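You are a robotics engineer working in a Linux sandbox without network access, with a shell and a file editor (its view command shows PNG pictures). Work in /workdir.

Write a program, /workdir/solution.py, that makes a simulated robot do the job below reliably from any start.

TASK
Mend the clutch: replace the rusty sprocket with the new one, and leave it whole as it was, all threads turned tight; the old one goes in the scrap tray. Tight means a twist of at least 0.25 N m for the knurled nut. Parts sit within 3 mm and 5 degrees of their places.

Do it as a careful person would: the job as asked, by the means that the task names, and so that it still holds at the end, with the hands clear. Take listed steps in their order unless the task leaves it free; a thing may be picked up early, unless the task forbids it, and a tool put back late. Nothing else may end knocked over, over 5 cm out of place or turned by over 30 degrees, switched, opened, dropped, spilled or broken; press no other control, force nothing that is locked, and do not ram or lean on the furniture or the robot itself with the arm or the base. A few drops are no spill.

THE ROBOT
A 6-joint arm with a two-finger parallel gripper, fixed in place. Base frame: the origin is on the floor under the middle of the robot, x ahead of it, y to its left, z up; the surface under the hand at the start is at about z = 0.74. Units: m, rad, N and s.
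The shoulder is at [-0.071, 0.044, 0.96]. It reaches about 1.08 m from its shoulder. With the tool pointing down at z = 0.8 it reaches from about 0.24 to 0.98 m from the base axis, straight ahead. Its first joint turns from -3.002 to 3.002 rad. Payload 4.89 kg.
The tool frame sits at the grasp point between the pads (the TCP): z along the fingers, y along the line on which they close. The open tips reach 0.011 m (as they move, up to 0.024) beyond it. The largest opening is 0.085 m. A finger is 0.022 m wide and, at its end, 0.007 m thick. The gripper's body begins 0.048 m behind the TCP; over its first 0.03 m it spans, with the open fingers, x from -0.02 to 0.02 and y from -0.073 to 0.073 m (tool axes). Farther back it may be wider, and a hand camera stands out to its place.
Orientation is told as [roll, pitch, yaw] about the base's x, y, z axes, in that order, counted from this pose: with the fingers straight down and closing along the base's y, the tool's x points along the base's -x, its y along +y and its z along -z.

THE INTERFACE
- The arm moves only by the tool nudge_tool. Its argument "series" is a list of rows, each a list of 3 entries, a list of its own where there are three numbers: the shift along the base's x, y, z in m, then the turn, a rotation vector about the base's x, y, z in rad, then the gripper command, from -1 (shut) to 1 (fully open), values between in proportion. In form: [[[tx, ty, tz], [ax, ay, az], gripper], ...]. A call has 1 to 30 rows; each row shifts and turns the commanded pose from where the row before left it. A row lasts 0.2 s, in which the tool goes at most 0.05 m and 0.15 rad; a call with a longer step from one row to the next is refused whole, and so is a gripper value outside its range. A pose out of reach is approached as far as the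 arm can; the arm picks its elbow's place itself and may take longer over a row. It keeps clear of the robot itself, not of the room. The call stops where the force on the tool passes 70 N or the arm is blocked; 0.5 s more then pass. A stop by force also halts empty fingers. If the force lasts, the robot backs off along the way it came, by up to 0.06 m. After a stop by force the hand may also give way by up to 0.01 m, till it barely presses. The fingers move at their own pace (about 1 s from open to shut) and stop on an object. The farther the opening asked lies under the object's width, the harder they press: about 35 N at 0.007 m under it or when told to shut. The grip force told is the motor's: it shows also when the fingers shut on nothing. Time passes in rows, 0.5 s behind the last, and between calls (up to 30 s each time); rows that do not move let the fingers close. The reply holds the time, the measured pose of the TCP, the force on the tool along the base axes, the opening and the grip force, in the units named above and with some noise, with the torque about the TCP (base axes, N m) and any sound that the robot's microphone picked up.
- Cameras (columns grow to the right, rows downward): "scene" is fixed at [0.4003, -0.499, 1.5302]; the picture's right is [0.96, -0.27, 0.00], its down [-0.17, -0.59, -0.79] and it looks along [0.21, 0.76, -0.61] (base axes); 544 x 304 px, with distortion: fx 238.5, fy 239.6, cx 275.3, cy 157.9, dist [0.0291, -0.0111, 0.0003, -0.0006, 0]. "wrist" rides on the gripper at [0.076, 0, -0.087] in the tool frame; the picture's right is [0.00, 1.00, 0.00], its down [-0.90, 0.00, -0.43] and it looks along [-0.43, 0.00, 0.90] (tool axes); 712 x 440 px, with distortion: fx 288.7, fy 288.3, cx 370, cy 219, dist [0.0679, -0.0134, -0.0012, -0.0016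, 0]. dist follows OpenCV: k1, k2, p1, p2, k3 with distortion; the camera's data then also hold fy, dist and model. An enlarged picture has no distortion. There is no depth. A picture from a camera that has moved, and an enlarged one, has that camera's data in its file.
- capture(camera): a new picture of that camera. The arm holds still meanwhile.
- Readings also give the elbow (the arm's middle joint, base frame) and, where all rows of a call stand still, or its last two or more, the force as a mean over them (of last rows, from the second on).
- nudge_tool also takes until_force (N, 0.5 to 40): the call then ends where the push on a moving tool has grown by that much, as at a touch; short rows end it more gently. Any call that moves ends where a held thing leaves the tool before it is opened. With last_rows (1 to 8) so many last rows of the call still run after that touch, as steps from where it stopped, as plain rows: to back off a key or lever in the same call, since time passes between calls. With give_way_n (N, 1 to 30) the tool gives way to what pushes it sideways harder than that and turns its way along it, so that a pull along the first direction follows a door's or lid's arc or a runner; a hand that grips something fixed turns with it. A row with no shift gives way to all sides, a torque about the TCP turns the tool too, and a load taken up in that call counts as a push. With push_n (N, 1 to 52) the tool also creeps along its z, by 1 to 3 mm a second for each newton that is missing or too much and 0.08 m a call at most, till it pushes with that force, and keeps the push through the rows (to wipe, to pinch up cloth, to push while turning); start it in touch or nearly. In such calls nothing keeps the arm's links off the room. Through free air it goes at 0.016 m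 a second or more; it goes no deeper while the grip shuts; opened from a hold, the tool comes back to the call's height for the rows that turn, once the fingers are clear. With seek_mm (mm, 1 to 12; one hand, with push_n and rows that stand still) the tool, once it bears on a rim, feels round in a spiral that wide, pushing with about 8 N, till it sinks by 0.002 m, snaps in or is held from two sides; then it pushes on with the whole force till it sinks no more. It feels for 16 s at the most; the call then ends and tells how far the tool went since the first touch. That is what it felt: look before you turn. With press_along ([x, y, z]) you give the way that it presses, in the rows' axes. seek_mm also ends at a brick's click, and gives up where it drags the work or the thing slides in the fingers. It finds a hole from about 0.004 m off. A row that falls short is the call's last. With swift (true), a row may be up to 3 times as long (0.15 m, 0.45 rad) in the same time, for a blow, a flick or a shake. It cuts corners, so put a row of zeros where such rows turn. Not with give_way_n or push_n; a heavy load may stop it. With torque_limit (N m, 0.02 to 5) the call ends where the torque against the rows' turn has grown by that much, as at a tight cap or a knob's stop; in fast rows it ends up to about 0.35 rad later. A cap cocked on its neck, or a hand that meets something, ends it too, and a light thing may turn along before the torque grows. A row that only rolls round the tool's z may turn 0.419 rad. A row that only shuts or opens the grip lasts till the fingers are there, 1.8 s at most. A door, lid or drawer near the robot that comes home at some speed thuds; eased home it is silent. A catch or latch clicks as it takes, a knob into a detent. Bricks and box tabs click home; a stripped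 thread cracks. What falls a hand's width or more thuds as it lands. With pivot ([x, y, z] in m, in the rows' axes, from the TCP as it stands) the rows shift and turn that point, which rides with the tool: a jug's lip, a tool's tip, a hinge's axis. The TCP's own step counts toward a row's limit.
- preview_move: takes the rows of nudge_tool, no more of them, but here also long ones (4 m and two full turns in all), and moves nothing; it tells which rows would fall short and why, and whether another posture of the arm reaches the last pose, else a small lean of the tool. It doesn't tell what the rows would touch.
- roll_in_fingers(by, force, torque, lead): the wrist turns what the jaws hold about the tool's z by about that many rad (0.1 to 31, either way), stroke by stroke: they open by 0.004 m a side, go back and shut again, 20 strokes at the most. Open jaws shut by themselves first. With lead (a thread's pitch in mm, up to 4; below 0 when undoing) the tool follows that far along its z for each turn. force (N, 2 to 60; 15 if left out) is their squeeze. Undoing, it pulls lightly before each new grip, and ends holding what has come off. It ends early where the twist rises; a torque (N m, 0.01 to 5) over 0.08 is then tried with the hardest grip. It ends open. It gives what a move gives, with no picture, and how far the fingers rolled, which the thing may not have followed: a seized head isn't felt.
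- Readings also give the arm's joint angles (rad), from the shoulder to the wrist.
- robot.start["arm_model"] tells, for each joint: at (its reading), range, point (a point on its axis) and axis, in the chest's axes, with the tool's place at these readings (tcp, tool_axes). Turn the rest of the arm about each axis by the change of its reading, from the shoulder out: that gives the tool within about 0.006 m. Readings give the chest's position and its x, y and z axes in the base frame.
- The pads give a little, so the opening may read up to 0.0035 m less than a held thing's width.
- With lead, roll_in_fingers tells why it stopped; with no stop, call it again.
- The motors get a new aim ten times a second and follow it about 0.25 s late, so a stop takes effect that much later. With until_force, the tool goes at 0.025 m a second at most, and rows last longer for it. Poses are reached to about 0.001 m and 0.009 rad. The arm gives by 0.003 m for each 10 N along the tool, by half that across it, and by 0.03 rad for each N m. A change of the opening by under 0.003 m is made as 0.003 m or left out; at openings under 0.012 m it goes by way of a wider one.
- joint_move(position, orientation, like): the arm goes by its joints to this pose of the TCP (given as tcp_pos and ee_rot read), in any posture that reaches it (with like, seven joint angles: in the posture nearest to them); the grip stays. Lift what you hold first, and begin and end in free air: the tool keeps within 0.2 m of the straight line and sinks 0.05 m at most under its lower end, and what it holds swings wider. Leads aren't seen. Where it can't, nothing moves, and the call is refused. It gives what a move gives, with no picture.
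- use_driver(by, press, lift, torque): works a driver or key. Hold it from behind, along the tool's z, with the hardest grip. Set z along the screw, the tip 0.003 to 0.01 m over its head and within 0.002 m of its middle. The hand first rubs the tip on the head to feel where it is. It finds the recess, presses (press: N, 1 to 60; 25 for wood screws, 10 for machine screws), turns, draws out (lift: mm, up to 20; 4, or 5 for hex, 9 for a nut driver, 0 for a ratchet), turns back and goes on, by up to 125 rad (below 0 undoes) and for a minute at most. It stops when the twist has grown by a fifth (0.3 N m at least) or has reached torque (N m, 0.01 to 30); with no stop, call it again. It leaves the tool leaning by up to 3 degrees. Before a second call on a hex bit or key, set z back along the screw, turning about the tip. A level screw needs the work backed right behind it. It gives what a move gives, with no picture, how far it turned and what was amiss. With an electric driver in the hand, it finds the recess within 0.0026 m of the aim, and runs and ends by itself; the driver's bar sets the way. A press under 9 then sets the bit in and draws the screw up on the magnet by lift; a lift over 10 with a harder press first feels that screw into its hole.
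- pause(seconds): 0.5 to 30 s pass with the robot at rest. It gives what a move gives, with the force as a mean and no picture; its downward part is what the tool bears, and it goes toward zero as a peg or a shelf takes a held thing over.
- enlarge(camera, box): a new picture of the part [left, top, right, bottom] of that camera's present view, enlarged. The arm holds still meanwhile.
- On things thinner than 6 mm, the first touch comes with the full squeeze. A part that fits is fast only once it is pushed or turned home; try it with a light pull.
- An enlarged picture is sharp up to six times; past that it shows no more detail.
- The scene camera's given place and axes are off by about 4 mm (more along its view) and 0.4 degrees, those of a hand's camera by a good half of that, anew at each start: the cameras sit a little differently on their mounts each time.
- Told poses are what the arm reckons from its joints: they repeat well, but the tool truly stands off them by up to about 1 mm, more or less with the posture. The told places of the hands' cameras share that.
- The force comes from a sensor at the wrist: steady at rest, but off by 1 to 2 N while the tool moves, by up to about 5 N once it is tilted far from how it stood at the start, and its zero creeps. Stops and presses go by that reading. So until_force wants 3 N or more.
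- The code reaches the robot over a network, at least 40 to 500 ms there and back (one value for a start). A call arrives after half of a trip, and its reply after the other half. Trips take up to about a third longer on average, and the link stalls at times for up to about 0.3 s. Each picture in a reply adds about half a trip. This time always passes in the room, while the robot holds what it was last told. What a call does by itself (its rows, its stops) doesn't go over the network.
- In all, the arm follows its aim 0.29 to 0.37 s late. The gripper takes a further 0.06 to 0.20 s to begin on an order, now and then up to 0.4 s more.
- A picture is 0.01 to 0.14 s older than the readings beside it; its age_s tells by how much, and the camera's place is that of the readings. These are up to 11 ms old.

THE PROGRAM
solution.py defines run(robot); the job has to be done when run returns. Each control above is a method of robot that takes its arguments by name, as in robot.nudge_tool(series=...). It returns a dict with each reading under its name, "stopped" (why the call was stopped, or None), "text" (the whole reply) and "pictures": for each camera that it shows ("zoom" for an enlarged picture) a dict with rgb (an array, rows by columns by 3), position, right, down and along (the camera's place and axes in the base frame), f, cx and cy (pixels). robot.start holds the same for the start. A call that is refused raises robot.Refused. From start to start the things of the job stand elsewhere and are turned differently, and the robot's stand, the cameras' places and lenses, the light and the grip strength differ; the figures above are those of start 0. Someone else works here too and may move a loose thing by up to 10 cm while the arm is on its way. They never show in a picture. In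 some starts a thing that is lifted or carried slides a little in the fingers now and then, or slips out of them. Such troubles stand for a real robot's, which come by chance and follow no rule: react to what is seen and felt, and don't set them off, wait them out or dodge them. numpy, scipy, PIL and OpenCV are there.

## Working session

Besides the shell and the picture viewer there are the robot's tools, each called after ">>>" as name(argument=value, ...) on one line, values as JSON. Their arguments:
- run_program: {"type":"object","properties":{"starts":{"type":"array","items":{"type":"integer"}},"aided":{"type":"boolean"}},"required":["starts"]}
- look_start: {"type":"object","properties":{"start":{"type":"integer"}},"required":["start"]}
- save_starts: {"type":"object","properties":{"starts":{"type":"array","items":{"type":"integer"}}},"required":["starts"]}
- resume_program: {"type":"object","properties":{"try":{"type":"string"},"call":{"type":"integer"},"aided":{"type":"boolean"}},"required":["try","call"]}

Start 0 reads:
clock: 0.0
tcp_pos: [0.1036, 0.5511, 1.1106]
ee_rot: [0.0, 0.0, 0.0]
ft_force: [-0.4, -0.5, -0.3]
torque: [0.06, -0.07, 0.01]
width: 0.0853
gripper_force: 0.1
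joint angles: [1.248, 0.106, 0.0, 1.541, 1.648, 1.571, 1.248]
elbow: [0.0682, 0.0451, 1.383]
chest position: [-0.0001, -0.0001, 0.9599]
chest axes: [[1.0, 0.0, 0.0], [0.0, 1.0, 0.0], [0.0, 0.0, 1.0]]
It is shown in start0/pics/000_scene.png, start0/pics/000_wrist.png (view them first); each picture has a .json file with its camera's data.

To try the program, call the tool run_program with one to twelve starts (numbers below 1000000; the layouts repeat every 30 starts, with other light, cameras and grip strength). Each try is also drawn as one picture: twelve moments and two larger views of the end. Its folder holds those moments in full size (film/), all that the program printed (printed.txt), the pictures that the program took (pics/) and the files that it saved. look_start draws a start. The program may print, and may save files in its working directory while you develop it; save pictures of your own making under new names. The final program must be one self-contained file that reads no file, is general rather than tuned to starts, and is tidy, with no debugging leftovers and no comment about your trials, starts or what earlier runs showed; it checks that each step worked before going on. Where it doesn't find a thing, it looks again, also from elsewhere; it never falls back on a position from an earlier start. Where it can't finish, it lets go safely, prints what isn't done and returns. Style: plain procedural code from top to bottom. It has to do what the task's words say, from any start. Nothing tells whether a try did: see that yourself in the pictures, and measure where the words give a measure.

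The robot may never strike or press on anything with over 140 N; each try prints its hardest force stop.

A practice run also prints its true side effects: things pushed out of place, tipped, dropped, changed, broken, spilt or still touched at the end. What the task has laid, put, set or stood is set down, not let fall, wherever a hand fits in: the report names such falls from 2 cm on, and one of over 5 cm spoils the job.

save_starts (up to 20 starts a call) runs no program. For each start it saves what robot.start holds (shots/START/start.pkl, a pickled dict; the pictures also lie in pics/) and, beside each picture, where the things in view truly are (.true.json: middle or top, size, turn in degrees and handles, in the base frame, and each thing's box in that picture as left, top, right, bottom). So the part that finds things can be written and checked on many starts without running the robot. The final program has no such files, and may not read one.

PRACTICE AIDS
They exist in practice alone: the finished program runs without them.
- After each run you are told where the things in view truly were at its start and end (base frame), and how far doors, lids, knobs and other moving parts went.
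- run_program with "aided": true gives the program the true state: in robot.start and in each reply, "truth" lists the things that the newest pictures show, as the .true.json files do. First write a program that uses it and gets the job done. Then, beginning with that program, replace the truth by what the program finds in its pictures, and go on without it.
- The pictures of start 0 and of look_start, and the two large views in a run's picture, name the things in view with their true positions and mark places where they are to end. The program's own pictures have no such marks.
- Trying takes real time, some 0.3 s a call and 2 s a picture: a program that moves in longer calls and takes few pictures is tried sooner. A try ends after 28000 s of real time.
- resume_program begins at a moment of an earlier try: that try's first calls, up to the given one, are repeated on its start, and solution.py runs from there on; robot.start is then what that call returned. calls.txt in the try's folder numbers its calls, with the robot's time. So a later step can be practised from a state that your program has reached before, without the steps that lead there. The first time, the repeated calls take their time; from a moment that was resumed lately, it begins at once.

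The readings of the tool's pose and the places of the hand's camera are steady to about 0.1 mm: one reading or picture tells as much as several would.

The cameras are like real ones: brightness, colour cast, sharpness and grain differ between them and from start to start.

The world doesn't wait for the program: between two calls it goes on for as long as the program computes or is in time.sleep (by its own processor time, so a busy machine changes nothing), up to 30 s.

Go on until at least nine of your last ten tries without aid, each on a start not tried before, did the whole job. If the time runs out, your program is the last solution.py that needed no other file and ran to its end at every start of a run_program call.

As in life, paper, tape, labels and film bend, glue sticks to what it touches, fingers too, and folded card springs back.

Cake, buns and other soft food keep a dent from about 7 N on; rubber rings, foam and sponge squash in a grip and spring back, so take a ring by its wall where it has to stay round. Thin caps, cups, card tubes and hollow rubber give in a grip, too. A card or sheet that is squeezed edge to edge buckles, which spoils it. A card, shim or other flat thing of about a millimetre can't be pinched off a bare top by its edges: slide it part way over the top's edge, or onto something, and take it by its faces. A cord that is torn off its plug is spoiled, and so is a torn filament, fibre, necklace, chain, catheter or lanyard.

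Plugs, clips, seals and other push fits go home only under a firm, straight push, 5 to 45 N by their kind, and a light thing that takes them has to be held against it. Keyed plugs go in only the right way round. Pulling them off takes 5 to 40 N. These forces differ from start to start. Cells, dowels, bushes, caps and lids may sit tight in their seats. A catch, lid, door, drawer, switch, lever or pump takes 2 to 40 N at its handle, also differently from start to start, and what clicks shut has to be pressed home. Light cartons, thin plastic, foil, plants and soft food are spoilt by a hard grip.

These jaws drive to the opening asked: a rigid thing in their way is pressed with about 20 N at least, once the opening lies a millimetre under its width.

```bash
cd /workdir; ls -laR . | head -50; cat start0/pics/*.json
```

```text
.:
total 16
drwxr-xr-x  4 agent agent 4096 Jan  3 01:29 .
drwxr-xr-x 22 root  root  4096 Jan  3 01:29 ..
drwxr-xr-x  2 agent agent 4096 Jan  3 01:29 pics
drwxr-xr-x  3 agent agent 4096 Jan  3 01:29 start0

./pics:
total 8
drwxr-xr-x 2 agent agent 4096 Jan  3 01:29 .
drwxr-xr-x 4 agent agent 4096 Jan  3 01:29 ..

./start0:
total 12
drwxr-xr-x 3 agent agent 4096 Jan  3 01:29 .
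drwxr-xr-x 4 agent agent 4096 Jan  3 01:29 ..
drwxr-xr-x 2 agent agent 4096 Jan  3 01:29 pics

./start0/pics:
total 716
drwxr-xr-x 2 agent agent   4096 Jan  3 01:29 .
drwxr-xr-x 3 agent agent   4096 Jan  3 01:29 ..
-rw-r--r-- 1 agent agent    276 Jan  1  1970 000_scene.json
-rw-r--r-- 1 agent agent 249765 Jan  1  1970 000_scene.png
-rw-r--r-- 1 agent agent    271 Jan  1  1970 000_wrist.json
-rw-r--r-- 1 agent agent 464623 Jan  1  1970 000_wrist.png
{"position": [0.4003, -0.499, 1.5302], "right": [0.9626, -0.2709, 0.0], "down": [-0.1657, -0.5889, -0.7911], "along": [0.2143, 0.7615, -0.6117], "f": 238.5, "cx": 275.3, "cy": 157.9, "fy": 239.6, "dist": [0.0291, -0.0111, 0.0003, -0.0006, 0], "model": "radial", "age_s": 0.08}{"position": [0.0279, 0.5511, 1.198], "right": [0.0, 1.0, 0.0019], "down": [0.9029, -0.0008, 0.4299], "along": [0.4299, 0.0016, -0.9029], "f": 288.7, "cx": 370.0, "cy": 219.0, "fy": 288.3, "dist": [0.0679, -0.0134, -0.0012, -0.0016, 0], "model": "radial", "age_s": 0.034}
```

View /workdir/start0/pics/000_scene.png

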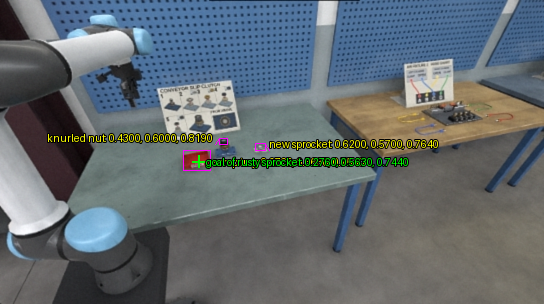

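View /workdir/start0/pics/000_wrist.png

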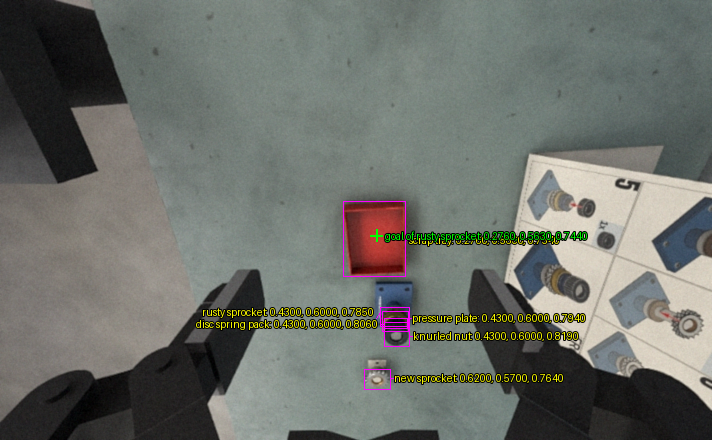

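>>> save_starts(starts=[0,1,2,3,4,5,6,7,8,9,10,11,12,13,14,15,16,17,18,19])

```text
shots/0: start.pkl, pics/000_scene.true.json, pics/000_wrist.true.json
shots/1: start.pkl, pics/000_scene.true.json, pics/000_wrist.true.json
shots/2: start.pkl, pics/000_scene.true.json, pics/000_wrist.true.json
shots/3: start.pkl, pics/000_scene.true.json, pics/000_wrist.true.json
shots/4: start.pkl, pics/000_scene.true.json, pics/000_wrist.true.json
shots/5: start.pkl, pics/000_scene.true.json, pics/000_wrist.true.json
shots/6: start.pkl, pics/000_scene.true.json, pics/000_wrist.true.json
shots/7: start.pkl, pics/000_scene.true.json, pics/000_wrist.true.json
shots/8: start.pkl, pics/000_scene.true.json, pics/000_wrist.true.json
shots/9: start.pkl, pics/000_scene.true.json, pics/000_wrist.true.json
shots/10: start.pkl, pics/000_scene.true.json, pics/000_wrist.true.json
shots/11: start.pkl, pics/000_scene.true.json, pics/000_wrist.true.json
shots/12: start.pkl, pics/000_scene.true.json, pics/000_wrist.true.json
shots/13: start.pkl, pics/000_scene.true.json, pics/000_wrist.true.json
shots/14: start.pkl, pics/000_scene.true.json, pics/000_wrist.true.json
shots/15: start.pkl, pics/000_scene.true.json, pics/000_wrist.true.json
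shots/16: start.pkl, pics/000_scene.true.json, pics/000_wrist.true.json
shots/17: start.pkl, pics/000_scene.true.json, pics/000_wrist.true.json
shots/18: start.pkl, pics/000_scene.true.json, pics/000_wrist.true.json
shots/19: start.pkl, pics/000_scene.true.json, pics/000_wrist.true.json
```

```bash
cd /workdir; ls -R shots | head -30; cat shots/0/pics/*.true.json; nproc; free -g; python3 -c "import cv2, scipy, numpy; print(cv2.__version__, scipy.__version__, numpy.__version__)"; python3 --version; pip list 2>/dev/null
```

```text
shots:
0
1
10
11
12
13
14
15
16
17
18
19
2
3
4
5
6
7
8
9

shots/0:
pics
start.pkl

shots/0/pics:
000_scene.json
000_scene.png
000_scene.true.json
{"time_s": 0.0, "things": [{"name": "new sprocket", "centre": [0.62, 0.57, 0.764], "size": [0.054, 0.054, 0.008], "yaw": 0.0, "tilt": 0, "foot_top_z": [0.76, 0.768], "box": [255, 143, 265, 150]}, {"name": "pressure plate", "centre": [0.43, 0.6, 0.794], "size": [0.046, 0.046, 0.011], "yaw": 0.0, "tilt": 0, "foot_top_z": [0.789, 0.8]}, {"name": "disc spring pack", "centre": [0.43, 0.6, 0.806], "size": [0.04, 0.04, 0.012], "yaw": 0.0, "tilt": 0, "foot_top_z": [0.8, 0.812]}, {"name": "knurled nut", "centre": [0.43, 0.6, 0.819], "size": [0.042, 0.042, 0.014], "yaw": 0.0, "tilt": 0, "foot_top_z": [0.812, 0.826], "box": [219, 138, 227, 144]}, {"name": "rusty sprocket", "centre": [0.43, 0.6, 0.785], "size": [0.054, 0.054, 0.008], "yaw": 0.0, "tilt": 0, "foot_top_z": [0.781, 0.789]}, {"name": "scrap tray", "top": [0.276, 0.563, 0.744], "size": [0.12, 0.09], "yaw": 3.0}, {"name": "scrap tray", "centre": [0.276, 0.563, 0.754], "size": [0.13, 0.1, 0.028], "yaw": 3.0, "tilt": 0, "foot_top_z": [0.74, 0.768], "box": [183, 150, 210, 170]}]}{"time_s": 0.0, "things": [{"name": "new sprocket", "centre": [0.62, 0.57, 0.764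], "size": [0.054, 0.054, 0.008], "yaw": 0.0, "tilt": 0, "foot_top_z": [0.76, 0.768], "box": [364, 369, 390, 389]}, {"name": "pressure plate", "centre": [0.43, 0.6, 0.794], "size": [0.046, 0.046, 0.011], "yaw": 0.0, "tilt": 0, "foot_top_z": [0.789, 0.8], "box": [382, 311, 408, 331]}, {"name": "disc spring pack", "centre": [0.43, 0.6, 0.806], "size": [0.04, 0.04, 0.012], "yaw": 0.0, "tilt": 0, "foot_top_z": [0.8, 0.812], "box": [384, 318, 407, 328]}, {"name": "knurled nut", "centre": [0.43, 0.6, 0.819], "size": [0.042, 0.042, 0.014], "yaw": 0.0, "tilt": 0, "foot_top_z": [0.812, 0.826], "box": [384, 322, 409, 346]}, {"name": "rusty sprocket", "centre": [0.43, 0.6, 0.785], "size": [0.054, 0.054, 0.008], "yaw": 0.0, "tilt": 0, "foot_top_z": [0.781, 0.789], "box": [380, 307, 409, 326]}, {"name": "scrap tray", "top": [0.276, 0.563, 0.744], "size": [0.12, 0.09], "yaw": 3.0}, {"name": "scrap tray", "centre": [0.276, 0.563, 0.754], "size": [0.13, 0.1, 0.028], "yaw": 3.0, "tilt": 0, "foot_top_z": [0.74, 0.768], "box": [343, 201, 405, 276]}]}2
               total        used        free      shared  buff/cache   available
Mem:               3           0           3           0           0           3
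Swap:              0           0           0
4.12.0 1.16.1 2.3.5
Python 3.13.15
```

```bash
cd /workdir; cat > inspect_starts.py <<'E'
import pickle, json, numpy as np, cv2
s=pickle.load(open('shots/0/start.pkl','rb'))
for k,v in s.items():
    if k=='pictures':
        for c,p in v.items(): print(c,{a:(b if a!='rgb' else b.shape) for a,b in p.items()})
    else: print(k,v)
for i in range(20):
    s=pickle.load(open(f'shots/{i}/start.pkl','rb'))
    t={}
    for c in('scene','wrist'):
        for th in json.load(open(f'shots/{i}/pics/000_{c}.true.json'))['things']:
            if 'centre' in th: t[th['name']]=th
    print(i,s['tcp_pos'],s['ee_rot'],s['pictures']['scene']['position'],[(n[:6],t[n]['centre'],t[n]['yaw']) for n in t if n in('new sprocket','knurled nut','scrap tray')], len(t))
ims=[pickle.load(open(f'shots/{i}/start.pkl','rb'))['pictures'] for i in range(20)]
for c in('scene','wrist'):
    a=[cv2.resize(p[c]['rgb'],(480,280)) for p in ims]
    cv2.imwrite(f'pics/all_{c}.png',np.vstack([np.hstack(a[r*4:r*4+4]) for r in range(5)])[:,:,::-1])
E
python3 inspect_starts.py
```

```text
stopped None
text clock: 0.0
tcp_pos: [0.1036, 0.5511, 1.1106]
ee_rot: [0.0, 0.0, 0.0]
ft_force: [-0.4, -0.5, -0.3]
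torque: [0.06, -0.07, 0.01]
width: 0.0853
gripper_force: 0.1
joint angles: [1.248, 0.106, 0.0, 1.541, 1.648, 1.571, 1.248]
elbow: [0.0682, 0.0451, 1.383]
chest position: [-0.0001, -0.0001, 0.9599]
chest axes: [[1.0, 0.0, 0.0], [0.0, 1.0, 0.0], [0.0, 0.0, 1.0]]
clock 0.0
tcp_pos [0.1036, 0.5511, 1.1106]
ee_rot [0.0, 0.0, 0.0]
ft_force [-0.4, -0.5, -0.3]
torque [0.06, -0.07, 0.01]
width 0.0853
gripper_force 0.1
joint angles [1.248, 0.106, 0.0, 1.541, 1.648, 1.571, 1.248]
elbow [0.0682, 0.0451, 1.383]
chest position [-0.0001, -0.0001, 0.9599]
chest axes [[1.0, 0.0, 0.0], [0.0, 1.0, 0.0], [0.0, 0.0, 1.0]]
scene {'position': array([ 0.4003, -0.499 ,  1.5302]), 'right': array([ 0.9626, -0.2709,  0.    ]), 'down': array([-0.1657, -0.5889, -0.7911]), 'along': array([ 0.2143,  0.7615, -0.6117]), 'f': 238.5, 'cx': 275.3, 'cy': 157.9, 'fy': 239.6, 'dist': array([ 0.0291, -0.0111,  0.0003, -0.0006,  0.    ]), 'model': 'radial', 'age_s': 0.08, 'rgb': (304, 544, 3)}
wrist {'position': array([0.0279, 0.5511, 1.198 ]), 'right': array([0.    , 1.    , 0.0019]), 'down': array([ 9.029e-01, -8.000e-04,  4.299e-01]), 'along': array([ 0.4299,  0.0016, -0.9029]), 'f': 288.7, 'cx': 370.0, 'cy': 219.0, 'fy': 288.3, 'dist': array([ 0.0679, -0.0134, -0.0012, -0.0016,  0.    ]), 'model': 'radial', 'age_s': 0.034, 'rgb': (440, 712, 3)}
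arm_model {'at': [1.24704, 0.10647, 0.0, 1.54113, 1.64846, 1.57062, 1.24721], 'range': [[-2.96706, 2.96706], [-1.65806, 1.95477], [0.0, 0.0], [0.03491, 2.86234], [-1.15192, 4.76475], [-2.96706, 2.96706], [-3.05433, 3.05433]], 'point': [[0.06, 0.0, 0.0], [-0.0708, 0.0439, 0.0], [-0.0708, 0.0439, 0.0], [0.0677, 0.045, 0.4226], [0.192, 0.4156, 0.3925], [0.0716, 0.456, 0.3925], [0.1034, 0.5509, 0.2926]], 'axis': [[0.0, 0.0, 1.0], [-0.9481, 0.3181, 0.0], [0.0, 0.0, 0.0], [-0.9481, 0.3181, 0.0], [0.9481, -0.3181, 0.0], [-0.3181, -0.9481, -0.0008], [0.0001, 0.0009, -1.0]], 'slides': [False, False, False, False, False, False, False], 'tcp': [0.1035, 0.551, 0.1505], 'tool_axes': [[-1.0, 0.0001, -0.0001], [0.0001, 1.0, 0.0009], [0.0001, 0.0009, -1.0]]}
0 [0.1036, 0.5511, 1.1106] [0.0, 0.0, 0.0] [ 0.4003 -0.499   1.5302] [('new sp', [0.62, 0.57, 0.764], 0.0), ('knurle', [0.43, 0.6, 0.819], 0.0), ('scrap ', [0.276, 0.563, 0.754], 3.0)] 6
1 [0.4516, 0.3845, 1.0565] [0.0, 0.0, 0.0] [0.0503 0.4996 1.5298] [('new sp', [0.77, 0.57, 0.764], 0.0), ('knurle', [0.58, 0.6, 0.819], 0.0), ('scrap ', [0.43, 0.462, 0.754], 36.0)] 6
2 [0.5564, 0.0663, 1.0763] [-0.002, 0.0, 0.0] [0.2199 0.6495 1.5298] [('new sp', [0.67, 0.57, 0.764], 0.0), ('knurle', [0.48, 0.6, 0.819], 0.0)] 3
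3 [-0.106, 0.5967, 1.0585] [0.002, 0.0, 0.0] [0.22   0.6504 1.5298] [('new sp', [0.42, 0.72, 0.764], 0.0), ('knurle', [0.23, 0.75, 0.819], 0.0), ('scrap ', [0.008, 0.631, 0.754], -31.0)] 6
4 [0.012, 0.5773, 1.092] [-0.001, 0.0, 0.0] [ 0.0502 -0.4989  1.3705] [('new sp', [0.72, 0.57, 0.764], 0.0), ('knurle', [0.53, 0.6, 0.819], 0.0), ('scrap ', [0.253, 0.548, 0.754], -9.0)] 6
5 [0.5197, 0.0564, 1.0688] [0.0, 0.0, 0.0] [ 0.4006 -0.6491  1.3704] [('new sp', [0.67, 0.57, 0.764], 0.0), ('knurle', [0.48, 0.6, 0.819], 0.0)] 5
6 [0.6389, -0.018, 1.1204] [0.0, 0.0, 0.0] [0.398  0.4964 1.5276] [('new sp', [0.57, -0.67, 0.764], -90.0), ('knurle', [0.6, -0.48, 0.819], -90.0), ('scrap ', [0.547, -0.251, 0.754], -111.0)] 6
7 [-0.0588, 0.5224, 1.0514] [0.0, 0.0, 0.0] [ 0.0505 -0.4991  1.3703] [('new sp', [0.62, 0.62, 0.764], 0.0), ('knurle', [0.43, 0.65, 0.819], 0.0)] 5
8 [0.3527, 0.3488, 1.0652] [0.002, 0.002, 0.002] [0.2205 0.5002 1.3698] [('new sp', [0.62, 0.57, 0.764], 0.0), ('knurle', [0.43, 0.6, 0.819], 0.0), ('scrap ', [0.195, 0.466, 0.754], 40.0)] 6
9 [0.561, 0.1649, 1.0119] [0.0, 0.002, 0.0] [0.2201 0.4995 1.5298] [('new sp', [0.67, 0.57, 0.764], 0.0), ('knurle', [0.48, 0.6, 0.819], 0.0)] 5
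10 [0.5658, 0.0214, 1.0203] [-0.002, 0.0, 0.004] [0.2208 0.5003 1.5301] [('new sp', [0.77, 0.57, 0.764], 0.0), ('knurle', [0.58, 0.6, 0.819], 0.0)] 2
11 [0.4701, 0.2309, 1.0936] [0.0, -0.002, 0.0] [ 0.2202 -0.6488  1.3707] [('new sp', [0.67, 0.57, 0.764], 0.0), ('knurle', [0.48, 0.6, 0.819], 0.0)] 5
12 [0.1595, 0.4349, 1.0219] [-0.001, 0.0, 0.0] [ 0.4007 -0.499   1.5305] [('new sp', [0.67, 0.62, 0.764], 0.0), ('knurle', [0.48, 0.65, 0.819], 0.0), ('scrap ', [0.297, 0.538, 0.754], -14.0)] 6
13 [0.6329, -0.0704, 1.0855] [0.0, 0.0, -0.002] [ 0.2207 -0.6495  1.53  ] [('new sp', [0.57, -0.67, 0.764], -90.0), ('knurle', [0.6, -0.48, 0.819], -90.0), ('scrap ', [0.521, -0.316, 0.754], -65.0)] 6
14 [0.2836, 0.5523, 1.048] [0.0, -0.002, 0.0] [ 0.3996 -0.4991  1.3703] [('new sp', [0.67, 0.57, 0.764], 0.0), ('knurle', [0.48, 0.6, 0.819], 0.0), ('scrap ', [0.29, 0.562, 0.754], -1.0)] 7
15 [0.2654, -0.4897, 1.0929] [0.0, 0.0, 0.0] [ 0.3996 -0.6499  1.3698] [('new sp', [0.071, -0.877, 0.764], -135.0), ('knurle', [0.226, -0.764, 0.819], -135.0), ('scrap ', [0.29, -0.505, 0.754], -140.0)] 6
16 [0.1515, 0.5168, 1.0814] [0.0, 0.0, 0.0] [0.3997 0.65   1.5297] [('new sp', [0.72, 0.62, 0.764], 0.0), ('knurle', [0.53, 0.65, 0.819], 0.0), ('scrap ', [0.378, 0.538, 0.754], 4.0)] 6
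17 [0.524, 0.2902, 1.0375] [0.0, -0.002, 0.0] [0.22   0.6495 1.3698] [('new sp', [0.57, 0.67, 0.764], 0.0), ('knurle', [0.38, 0.7, 0.819], 0.0)] 5
18 [0.3049, 0.3192, 1.0238] [0.0, 0.004, 0.0] [0.0503 0.5005 1.5298] [('new sp', [0.67, 0.57, 0.764], 0.0), ('knurle', [0.48, 0.6, 0.819], 0.0), ('scrap ', [0.308, 0.485, 0.754], -16.0)] 6
19 [0.0719, 0.5242, 1.0884] [0.0, 0.0, 0.0] [ 0.05   -0.4989  1.3703] [('new sp', [0.57, 0.57, 0.764], 0.0), ('knurle', [0.38, 0.6, 0.819], 0.0), ('scrap ', [0.103, 0.608, 0.754], 10.0)] 7
```

View /workdir/pics/all_scene.png

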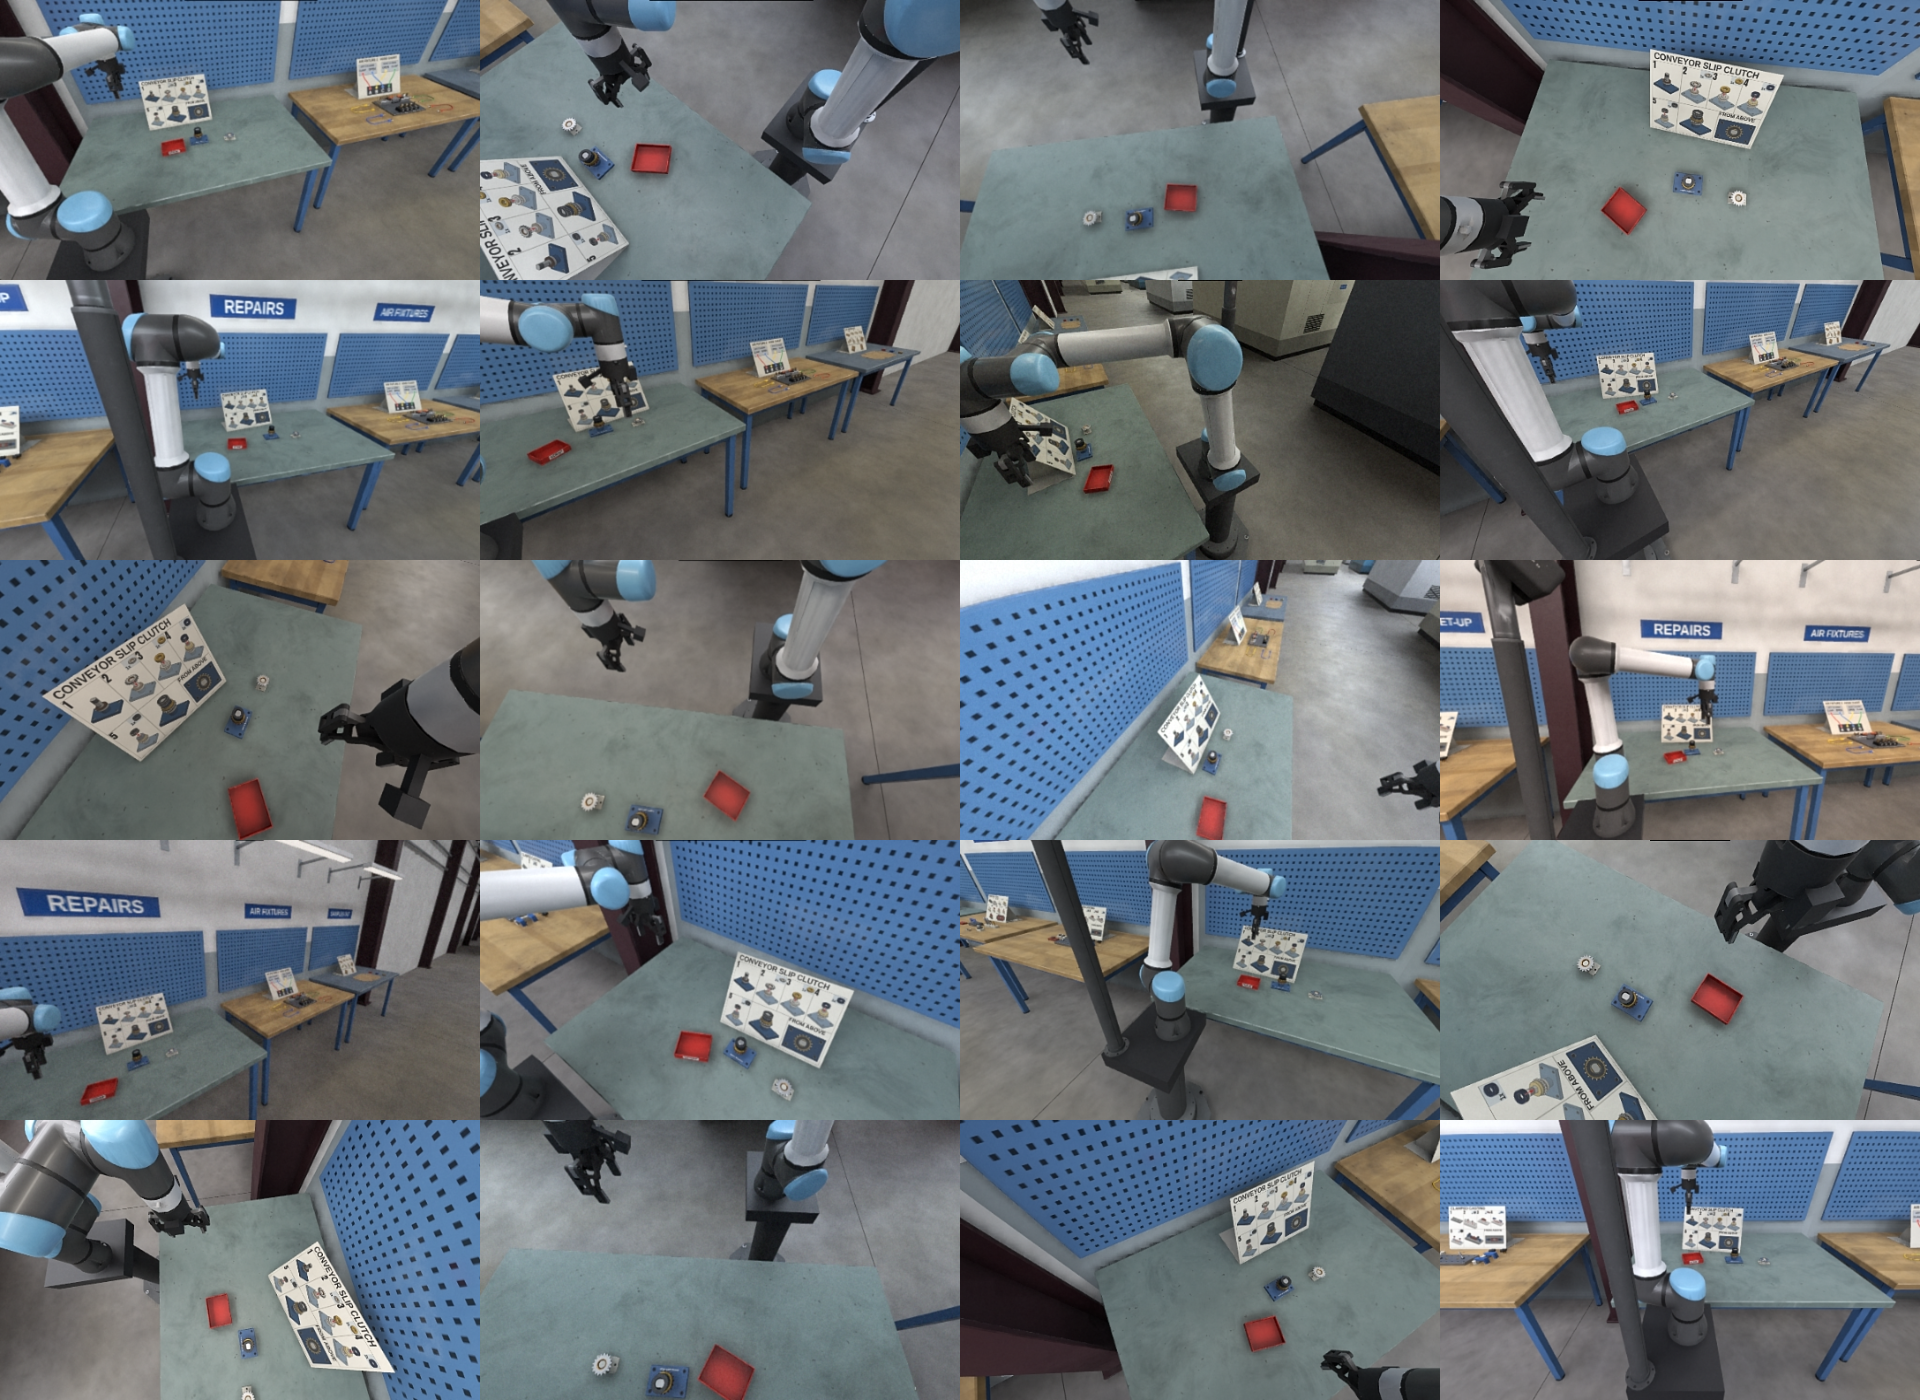

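View /workdir/pics/all_wrist.png

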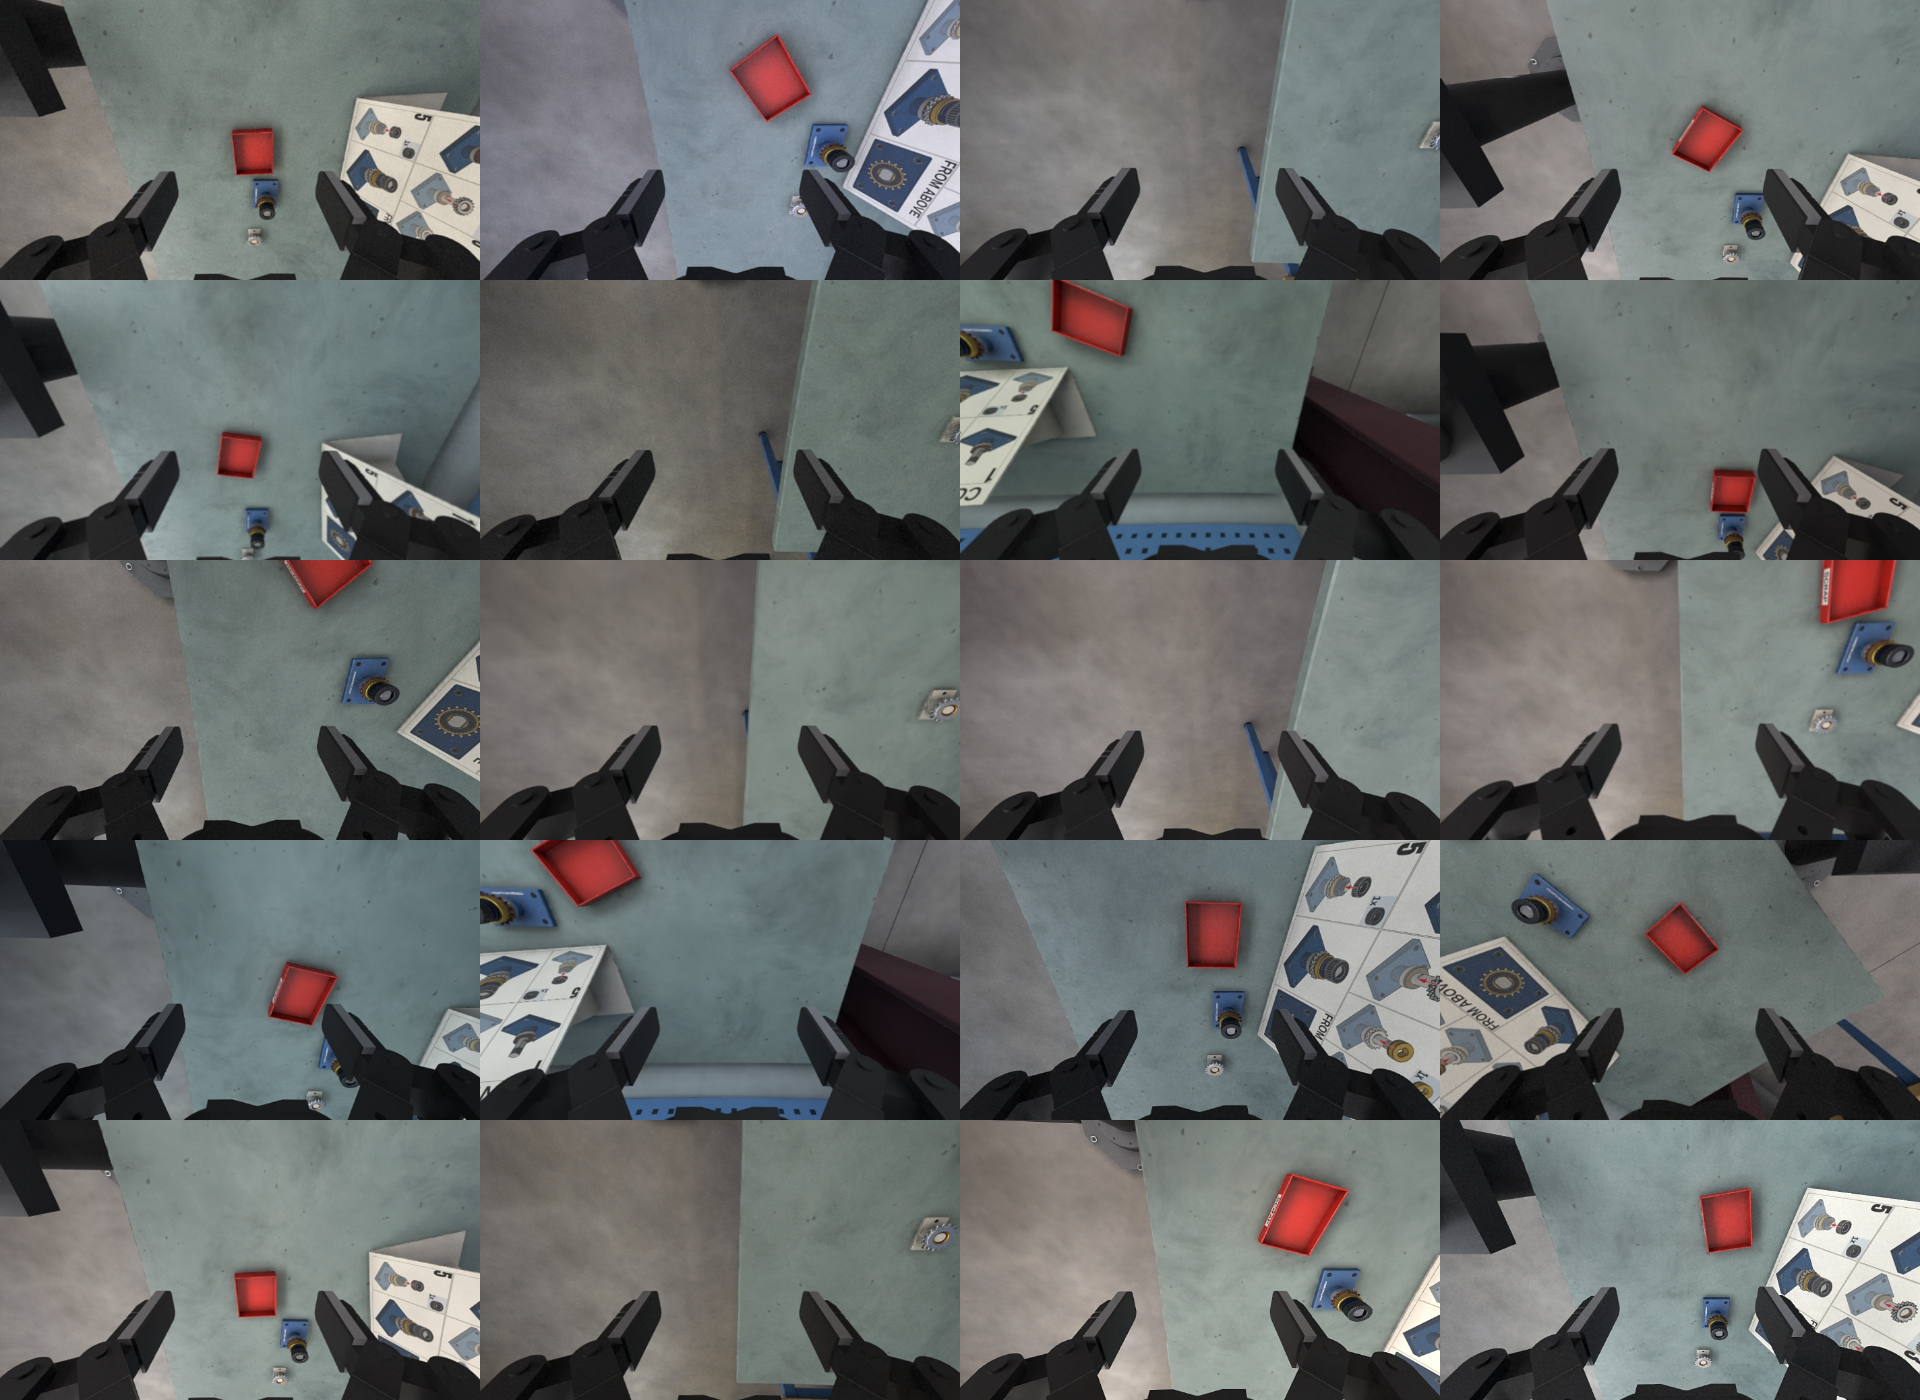

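```bash
cd /workdir; cat > solution.py <<'E'
import numpy as np, pickle
from scipy.spatial.transform import Rotation as Rot
def run(robot):
    st={'r':robot.start}
    def go(p,rpy=(0,0,0),g=1):
        r=st['r']
        p0=np.array(r['tcp_pos']); R0=Rot.from_euler('xyz',r['ee_rot']); R1=Rot.from_euler('xyz',rpy)
        d=np.array(p)-p0; w=(R1*R0.inv()).as_rotvec()
        n=int(max(np.linalg.norm(d)/0.04,np.linalg.norm(w)/0.12))+1
        for i in range(0,n,30):
            st['r']=robot.nudge_tool(series=[[list(d/n),list(w/n),g]]*min(30,n-i))
        print(st['r']['text'], list(st['r']['pictures']))
    def shot(box=None):
        r=robot.capture(camera='wrist')
        if box: 
            r=robot.enlarge(camera='wrist',box=box)
            print({k:(v if k!='rgb' else v.shape) for k,v in r['pictures']['zoom'].items()})
    print(robot.start.get('truth'))
    go([0.43,0.5,1.0],(0,0,np.pi/2))
    go([0.43,0.55,1.0],(0.5,0,np.pi/2)[:0] or (0,-0.5,np.pi/2))
    shot([200,100,540,340])
    go([0.43,0.6,0.9],(0,0,np.pi/2))
    shot([290,150,450,310])
    go([0.43,0.6,0.87],(0,0,np.pi/2))
    shot([290,170,450,330])
    go([0.43,0.67,0.89],(0,0,np.pi/2))
    shot([290,20,450,180])
    go([0.43,0.52,0.9],(0,0,np.pi/2))
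    go([0.43,0.50,0.80],(0,-0.6,np.pi/2))
    shot([270,100,470,300])
    go([0.43,0.50,0.9],(0,0,np.pi/2))
    go([0.62,0.57,0.9],(0,0,np.pi/2))
    go([0.62,0.57,0.82],(0,0,np.pi/2))
    shot([270,150,470,350])
    go([0.62,0.63,0.82],(0,0,np.pi/2))
    shot([270,0,470,200])
    go([0.62,0.47,0.82],(0,0,np.pi/2))
    go([0.62,0.48,0.79],(0,-0.6,np.pi/2))
    shot([270,100,470,300])
E
```

```text
(no output)
```

>>> run_program(starts=[0], aided=true)

```text
start 0: the program ran to its end; ended at 26 s after 29 calls; force stops 0; side effects: none; picture: runs/002_start0/film.png
truly, at the start (base frame, m): new sprocket middle [0.62, 0.57, 0.764], turned 0.0 degrees; pressure plate middle [0.43, 0.6, 0.794], turned 0.0 degrees; disc spring pack middle [0.43, 0.6, 0.806], turned 0.0 degrees; knurled nut middle [0.43, 0.6, 0.819], turned 0.0 degrees; rusty sprocket middle [0.43, 0.6, 0.785], turned 0.0 degrees; scrap tray top [0.276, 0.563, 0.744], turned 3.0 degrees; scrap tray middle [0.276, 0.563, 0.754], turned 3.0 degrees
truly, at the end (base frame, m): new sprocket middle [0.62, 0.57, 0.764], turned 0.0 degrees; pressure plate middle [0.43, 0.6, 0.794], turned 0.0 degrees; disc spring pack middle [0.43, 0.6, 0.806], turned 0.0 degrees; knurled nut middle [0.43, 0.6, 0.819], turned 0.0 degrees; rusty sprocket middle [0.43, 0.6, 0.785], turned 0.0 degrees; scrap tray top [0.276, 0.563, 0.744], turned 3.0 degrees; scrap tray middle [0.276, 0.563, 0.754], turned 3.0 degrees
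6195, 0.5712, 0.8205]
ee_rot: [-0.003, 0.0, 1.571]
ft_force: [0.0, -0.5, -0.1]
torque: [0.07, -0.01, 0.0]
width: 0.0853
gripper_force: 0.1
joint angles: [0.628, 0.895, 0.0, 1.107, 2.004, 1.574, -0.942]
elbow: [0.324, 0.2, 1.2261]
joints allow a turn about the tool's z of: [4.014, -2.094]
chest position: [0.0, -0.0001, 0.9599]
chest axes: [[1.0, 0.0, -0.0001], [0.0, 1.0, 0.0], [0.0001, 0.0, 1.0]] []
{'position': array([0.6188, 0.4954, 0.9079]), 'right': array([-1.0e+00,  5.0e-04, -3.9e-03]), 'down': array([-0.0012,  0.9023,  0.431 ]), 'along': array([ 0.0037,  0.431 , -0.9023]), 'f': 643.9, 'cx': 355.5, 'cy': 153.2, 'age_s': 0.037, 'rgb': (443, 712, 3)}
clock: 21.6
tcp_pos: [0.6196, 0.6293, 0.8201]
ee_rot: [-0.003, 0.002, 1.571]
ft_force: [0.4, -0.2, -0.2]
torque: [0.01, 0.04, -0.01]
width: 0.0853
gripper_force: 0.1
joint angles: [0.686, 1.009, 0.0, 0.887, 1.895, 1.574, -0.885]
elbow: [0.334, 0.233, 1.1871]
joints allow a turn about the tool's z of: [3.84, -2.094]
chest position: [-0.0001, -0.0001, 0.9599]
chest axes: [[1.0, 0.0001, 0.0], [-0.0001, 1.0, 0.0], [0.0, 0.0, 1.0]] []
{'position': array([0.6189, 0.5536, 0.9077]), 'right': array([-1.0e+00,  6.0e-04, -3.5e-03]), 'down': array([-9.000e-04,  9.026e-01,  4.304e-01]), 'along': array([ 0.0034,  0.4304, -0.9026]), 'f': 661.9, 'cx': 355.4, 'cy': 485.6, 'age_s': 0.026, 'rgb': (443, 712, 3)}
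clock: 23.7
tcp_pos: [0.62, 0.4702, 0.8199]
ee_rot: [0.004, -0.002, 1.571]
ft_force: [0.9, -0.5, -1.0]
torque: [0.06, 0.12, -0.01]
width: 0.0853
gripper_force: 0.0
joint angles: [0.513, 0.745, 0.0, 1.391, 2.135, 1.567, -1.058]
elbow: [0.3081, 0.148, 1.2719]
joints allow a turn about the tool's z of: [4.014, -1.92]
chest position: [-0.0001, -0.0001, 0.9599]
chest axes: [[1.0, -0.0001, 0.0], [0.0001, 1.0, 0.0], [0.0, 0.0, 1.0]] []
clock: 25.5
tcp_pos: [0.6204, 0.4809, 0.7899]
ee_rot: [0.0, -0.597, 1.571]
ft_force: [1.5, -0.7, 0.6]
torque: [0.04, 0.17, 0.14]
width: 0.0853
gripper_force: 0.1
joint angles: [0.347, 0.763, 0.0, 1.677, 2.669, 1.014, -1.159]
elbow: [0.3339, 0.1059, 1.2671]
joints allow a turn about the tool's z of: [4.189, -1.745]
chest position: [-0.0001, -0.0001, 0.9599]
chest axes: [[1.0, -0.0001, 0.0], [0.0001, 1.0, 0.0], [0.0, 0.0, 1.0]] []
{'position': array([0.6204, 0.3694, 0.8196]), 'right': array([-1.e+00,  1.e-04,  5.e-04]), 'down': array([5.000e-04, 5.026e-01, 8.645e-01]), 'along': array([-1.000e-04,  8.645e-01, -5.026e-01]), 'f': 643.9, 'cx': 355.5, 'cy': 262.4, 'age_s': 0.017, 'rgb': (443, 712, 3)}
```

```bash
cd /workdir; ls runs/002_start0 runs/002_start0/pics; cat runs/002_start0/calls.txt; head -30 runs/002_start0/printed.txt
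```

```text
runs/002_start0:
calls.txt
film
film.png
pics
printed.txt
solution.py

runs/002_start0/pics:
000_scene.json
000_scene.png
000_wrist.json
000_wrist.png
004_wrist.json
004_wrist.png
005_zoom.json
005_zoom.png
007_wrist.json
007_wrist.png
008_zoom.json
008_zoom.png
010_wrist.json
010_wrist.png
011_zoom.json
011_zoom.png
014_wrist.json
014_wrist.png
015_zoom.json
015_zoom.png
018_wrist.json
018_wrist.png
019_zoom.json
019_zoom.png
024_wrist.json
024_wrist.png
025_zoom.json
025_zoom.png
027_wrist.json
027_wrist.png
029_zoom.json
029_zoom.png
032_wrist.json
032_wrist.png
033_zoom.json
033_zoom.png
1 3.5 s nudge_tool
2 5.3 s nudge_tool
3 5.5 s capture
4 5.7 s enlarge
5 7.6 s nudge_tool
6 7.7 s capture
7 8.0 s enlarge
8 9.0 s nudge_tool
9 9.2 s capture
10 9.4 s enlarge
11 10.7 s nudge_tool
12 10.8 s capture
13 11.0 s enlarge
14 12.7 s nudge_tool
15 14.5 s nudge_tool
16 14.7 s capture
17 14.9 s enlarge
18 16.7 s nudge_tool
19 18.8 s nudge_tool
20 20.0 s nudge_tool
21 20.1 s capture
22 20.4 s enlarge
23 21.6 s nudge_tool
24 21.8 s capture
25 22.0 s enlarge
26 23.7 s nudge_tool
27 25.5 s nudge_tool
28 25.6 s capture
29 25.8 s enlarge
[{'name': 'new sprocket', 'centre': [0.62, 0.57, 0.764], 'size': [0.054, 0.054, 0.008], 'yaw': 0.0, 'tilt': 0, 'foot_top_z': [0.76, 0.768]}, {'name': 'pressure plate', 'centre': [0.43, 0.6, 0.794], 'size': [0.046, 0.046, 0.011], 'yaw': 0.0, 'tilt': 0, 'foot_top_z': [0.789, 0.8]}, {'name': 'disc spring pack', 'centre': [0.43, 0.6, 0.806], 'size': [0.04, 0.04, 0.012], 'yaw': 0.0, 'tilt': 0, 'foot_top_z': [0.8, 0.812]}, {'name': 'knurled nut', 'centre': [0.43, 0.6, 0.819], 'size': [0.042, 0.042, 0.014], 'yaw': 0.0, 'tilt': 0, 'foot_top_z': [0.812, 0.826]}, {'name': 'rusty sprocket', 'centre': [0.43, 0.6, 0.785], 'size': [0.054, 0.054, 0.008],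 'yaw': 0.0, 'tilt': 0, 'foot_top_z': [0.781, 0.789]}, {'name': 'scrap tray', 'top': [0.276, 0.563, 0.744], 'size': [0.12, 0.09], 'yaw': 3.0}, {'name': 'scrap tray', 'centre': [0.276, 0.563, 0.754], 'size': [0.13, 0.1, 0.028], 'yaw': 3.0, 'tilt': 0, 'foot_top_z': [0.74, 0.768]}]
clock: 3.5
tcp_pos: [0.4302, 0.4987, 1.0]
ee_rot: [0.0, 0.002, 1.573]
ft_force: [-0.3, 0.4, -1.1]
torque: [-0.06, -0.07, -0.01]
width: 0.0853
gripper_force: 0.2
joint angles: [0.716, 0.321, 0.0, 1.566, 1.885, 1.571, -0.857]
elbow: [0.1569, 0.093, 1.363]
joints allow a turn about the tool's z of: [3.84, -2.094]
chest position: [-0.0001, -0.0001, 0.9599]
chest axes: [[1.0, -0.0001, 0.0], [0.0001, 1.0, 0.0], [0.0, 0.0, 1.0]] []
clock: 5.3
tcp_pos: [0.4295, 0.5506, 1.0004]
ee_rot: [-0.002, -0.499, 1.572]
ft_force: [0.8, -1.4, 0.5]
torque: [0.14, 0.06, 0.05]
width: 0.0853
gripper_force: 0.0
joint angles: [0.63, 0.274, 0.0, 1.794, 2.379, 1.175, -0.88]
elbow: [0.1489, 0.073, 1.3691]
joints allow a turn about the tool's z of: [3.84, -2.094]
chest position: [-0.0001, -0.0001, 0.9599]
chest axes: [[1.0, 0.0, 0.0], [0.0, 1.0, 0.0], [0.0, 0.0, 1.0]] []
{'position': array([0.4292, 0.4425, 1.0407]), 'right': array([-1.e+00, -9.e-04, -3.e-04]), 'down': array([-7.000e-04,  5.853e-01,  8.108e-01]), 'along': array([-5.000e-04,  8.108e-01, -5.853e-01]), 'f': 537.7, 'cx': 355.0, 'cy': 219.1, 'age_s': 0.016, 'rgb': (443, 712, 3)}
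clock: 7.6
tcp_pos: [0.4295, 0.6, 0.8993]
ee_rot: [0.002, 0.0, 1.571]
ft_force: [0.9, -0.2, -0.6]
```

```bash
cd /workdir; cat > mont.py <<'E'
import sys, cv2, numpy as np, os
out=sys.argv[1]; cols=int(sys.argv[2]); fs=sys.argv[3:]
ims=[]
for f in fs:
    im=cv2.imread(f); 
    s=min(712/im.shape[1],450/im.shape[0]); im=cv2.resize(im,None,fx=s,fy=s)
    c=np.zeros((450,712,3),np.uint8); c[:im.shape[0],:im.shape[1]]=im[:450,:712]
    cv2.putText(c,'/'.join(f.split('/')[-3::2]),(5,18),0,0.6,(0,255,255),1); ims.append(c)
while len(ims)%cols: ims.append(np.zeros((450,712,3),np.uint8))
cv2.imwrite(out,np.vstack([np.hstack(ims[i:i+cols]) for i in range(0,len(ims),cols)]))
E
P=runs/002_start0/pics; python3 mont.py pics/m1.png 2 $P/004_wrist.png $P/005_zoom.png $P/007_wrist.png $P/008_zoom.png $P/010_wrist.png $P/011_zoom.png;  python3 mont.py pics/m2.png 2 $P/014_wrist.png $P/015_zoom.png $P/018_wrist.png $P/019_zoom.png $P/025_zoom.png $P/029_zoom.png $P/032_wrist.png $P/033_zoom.png
```

```text
(no output)
```

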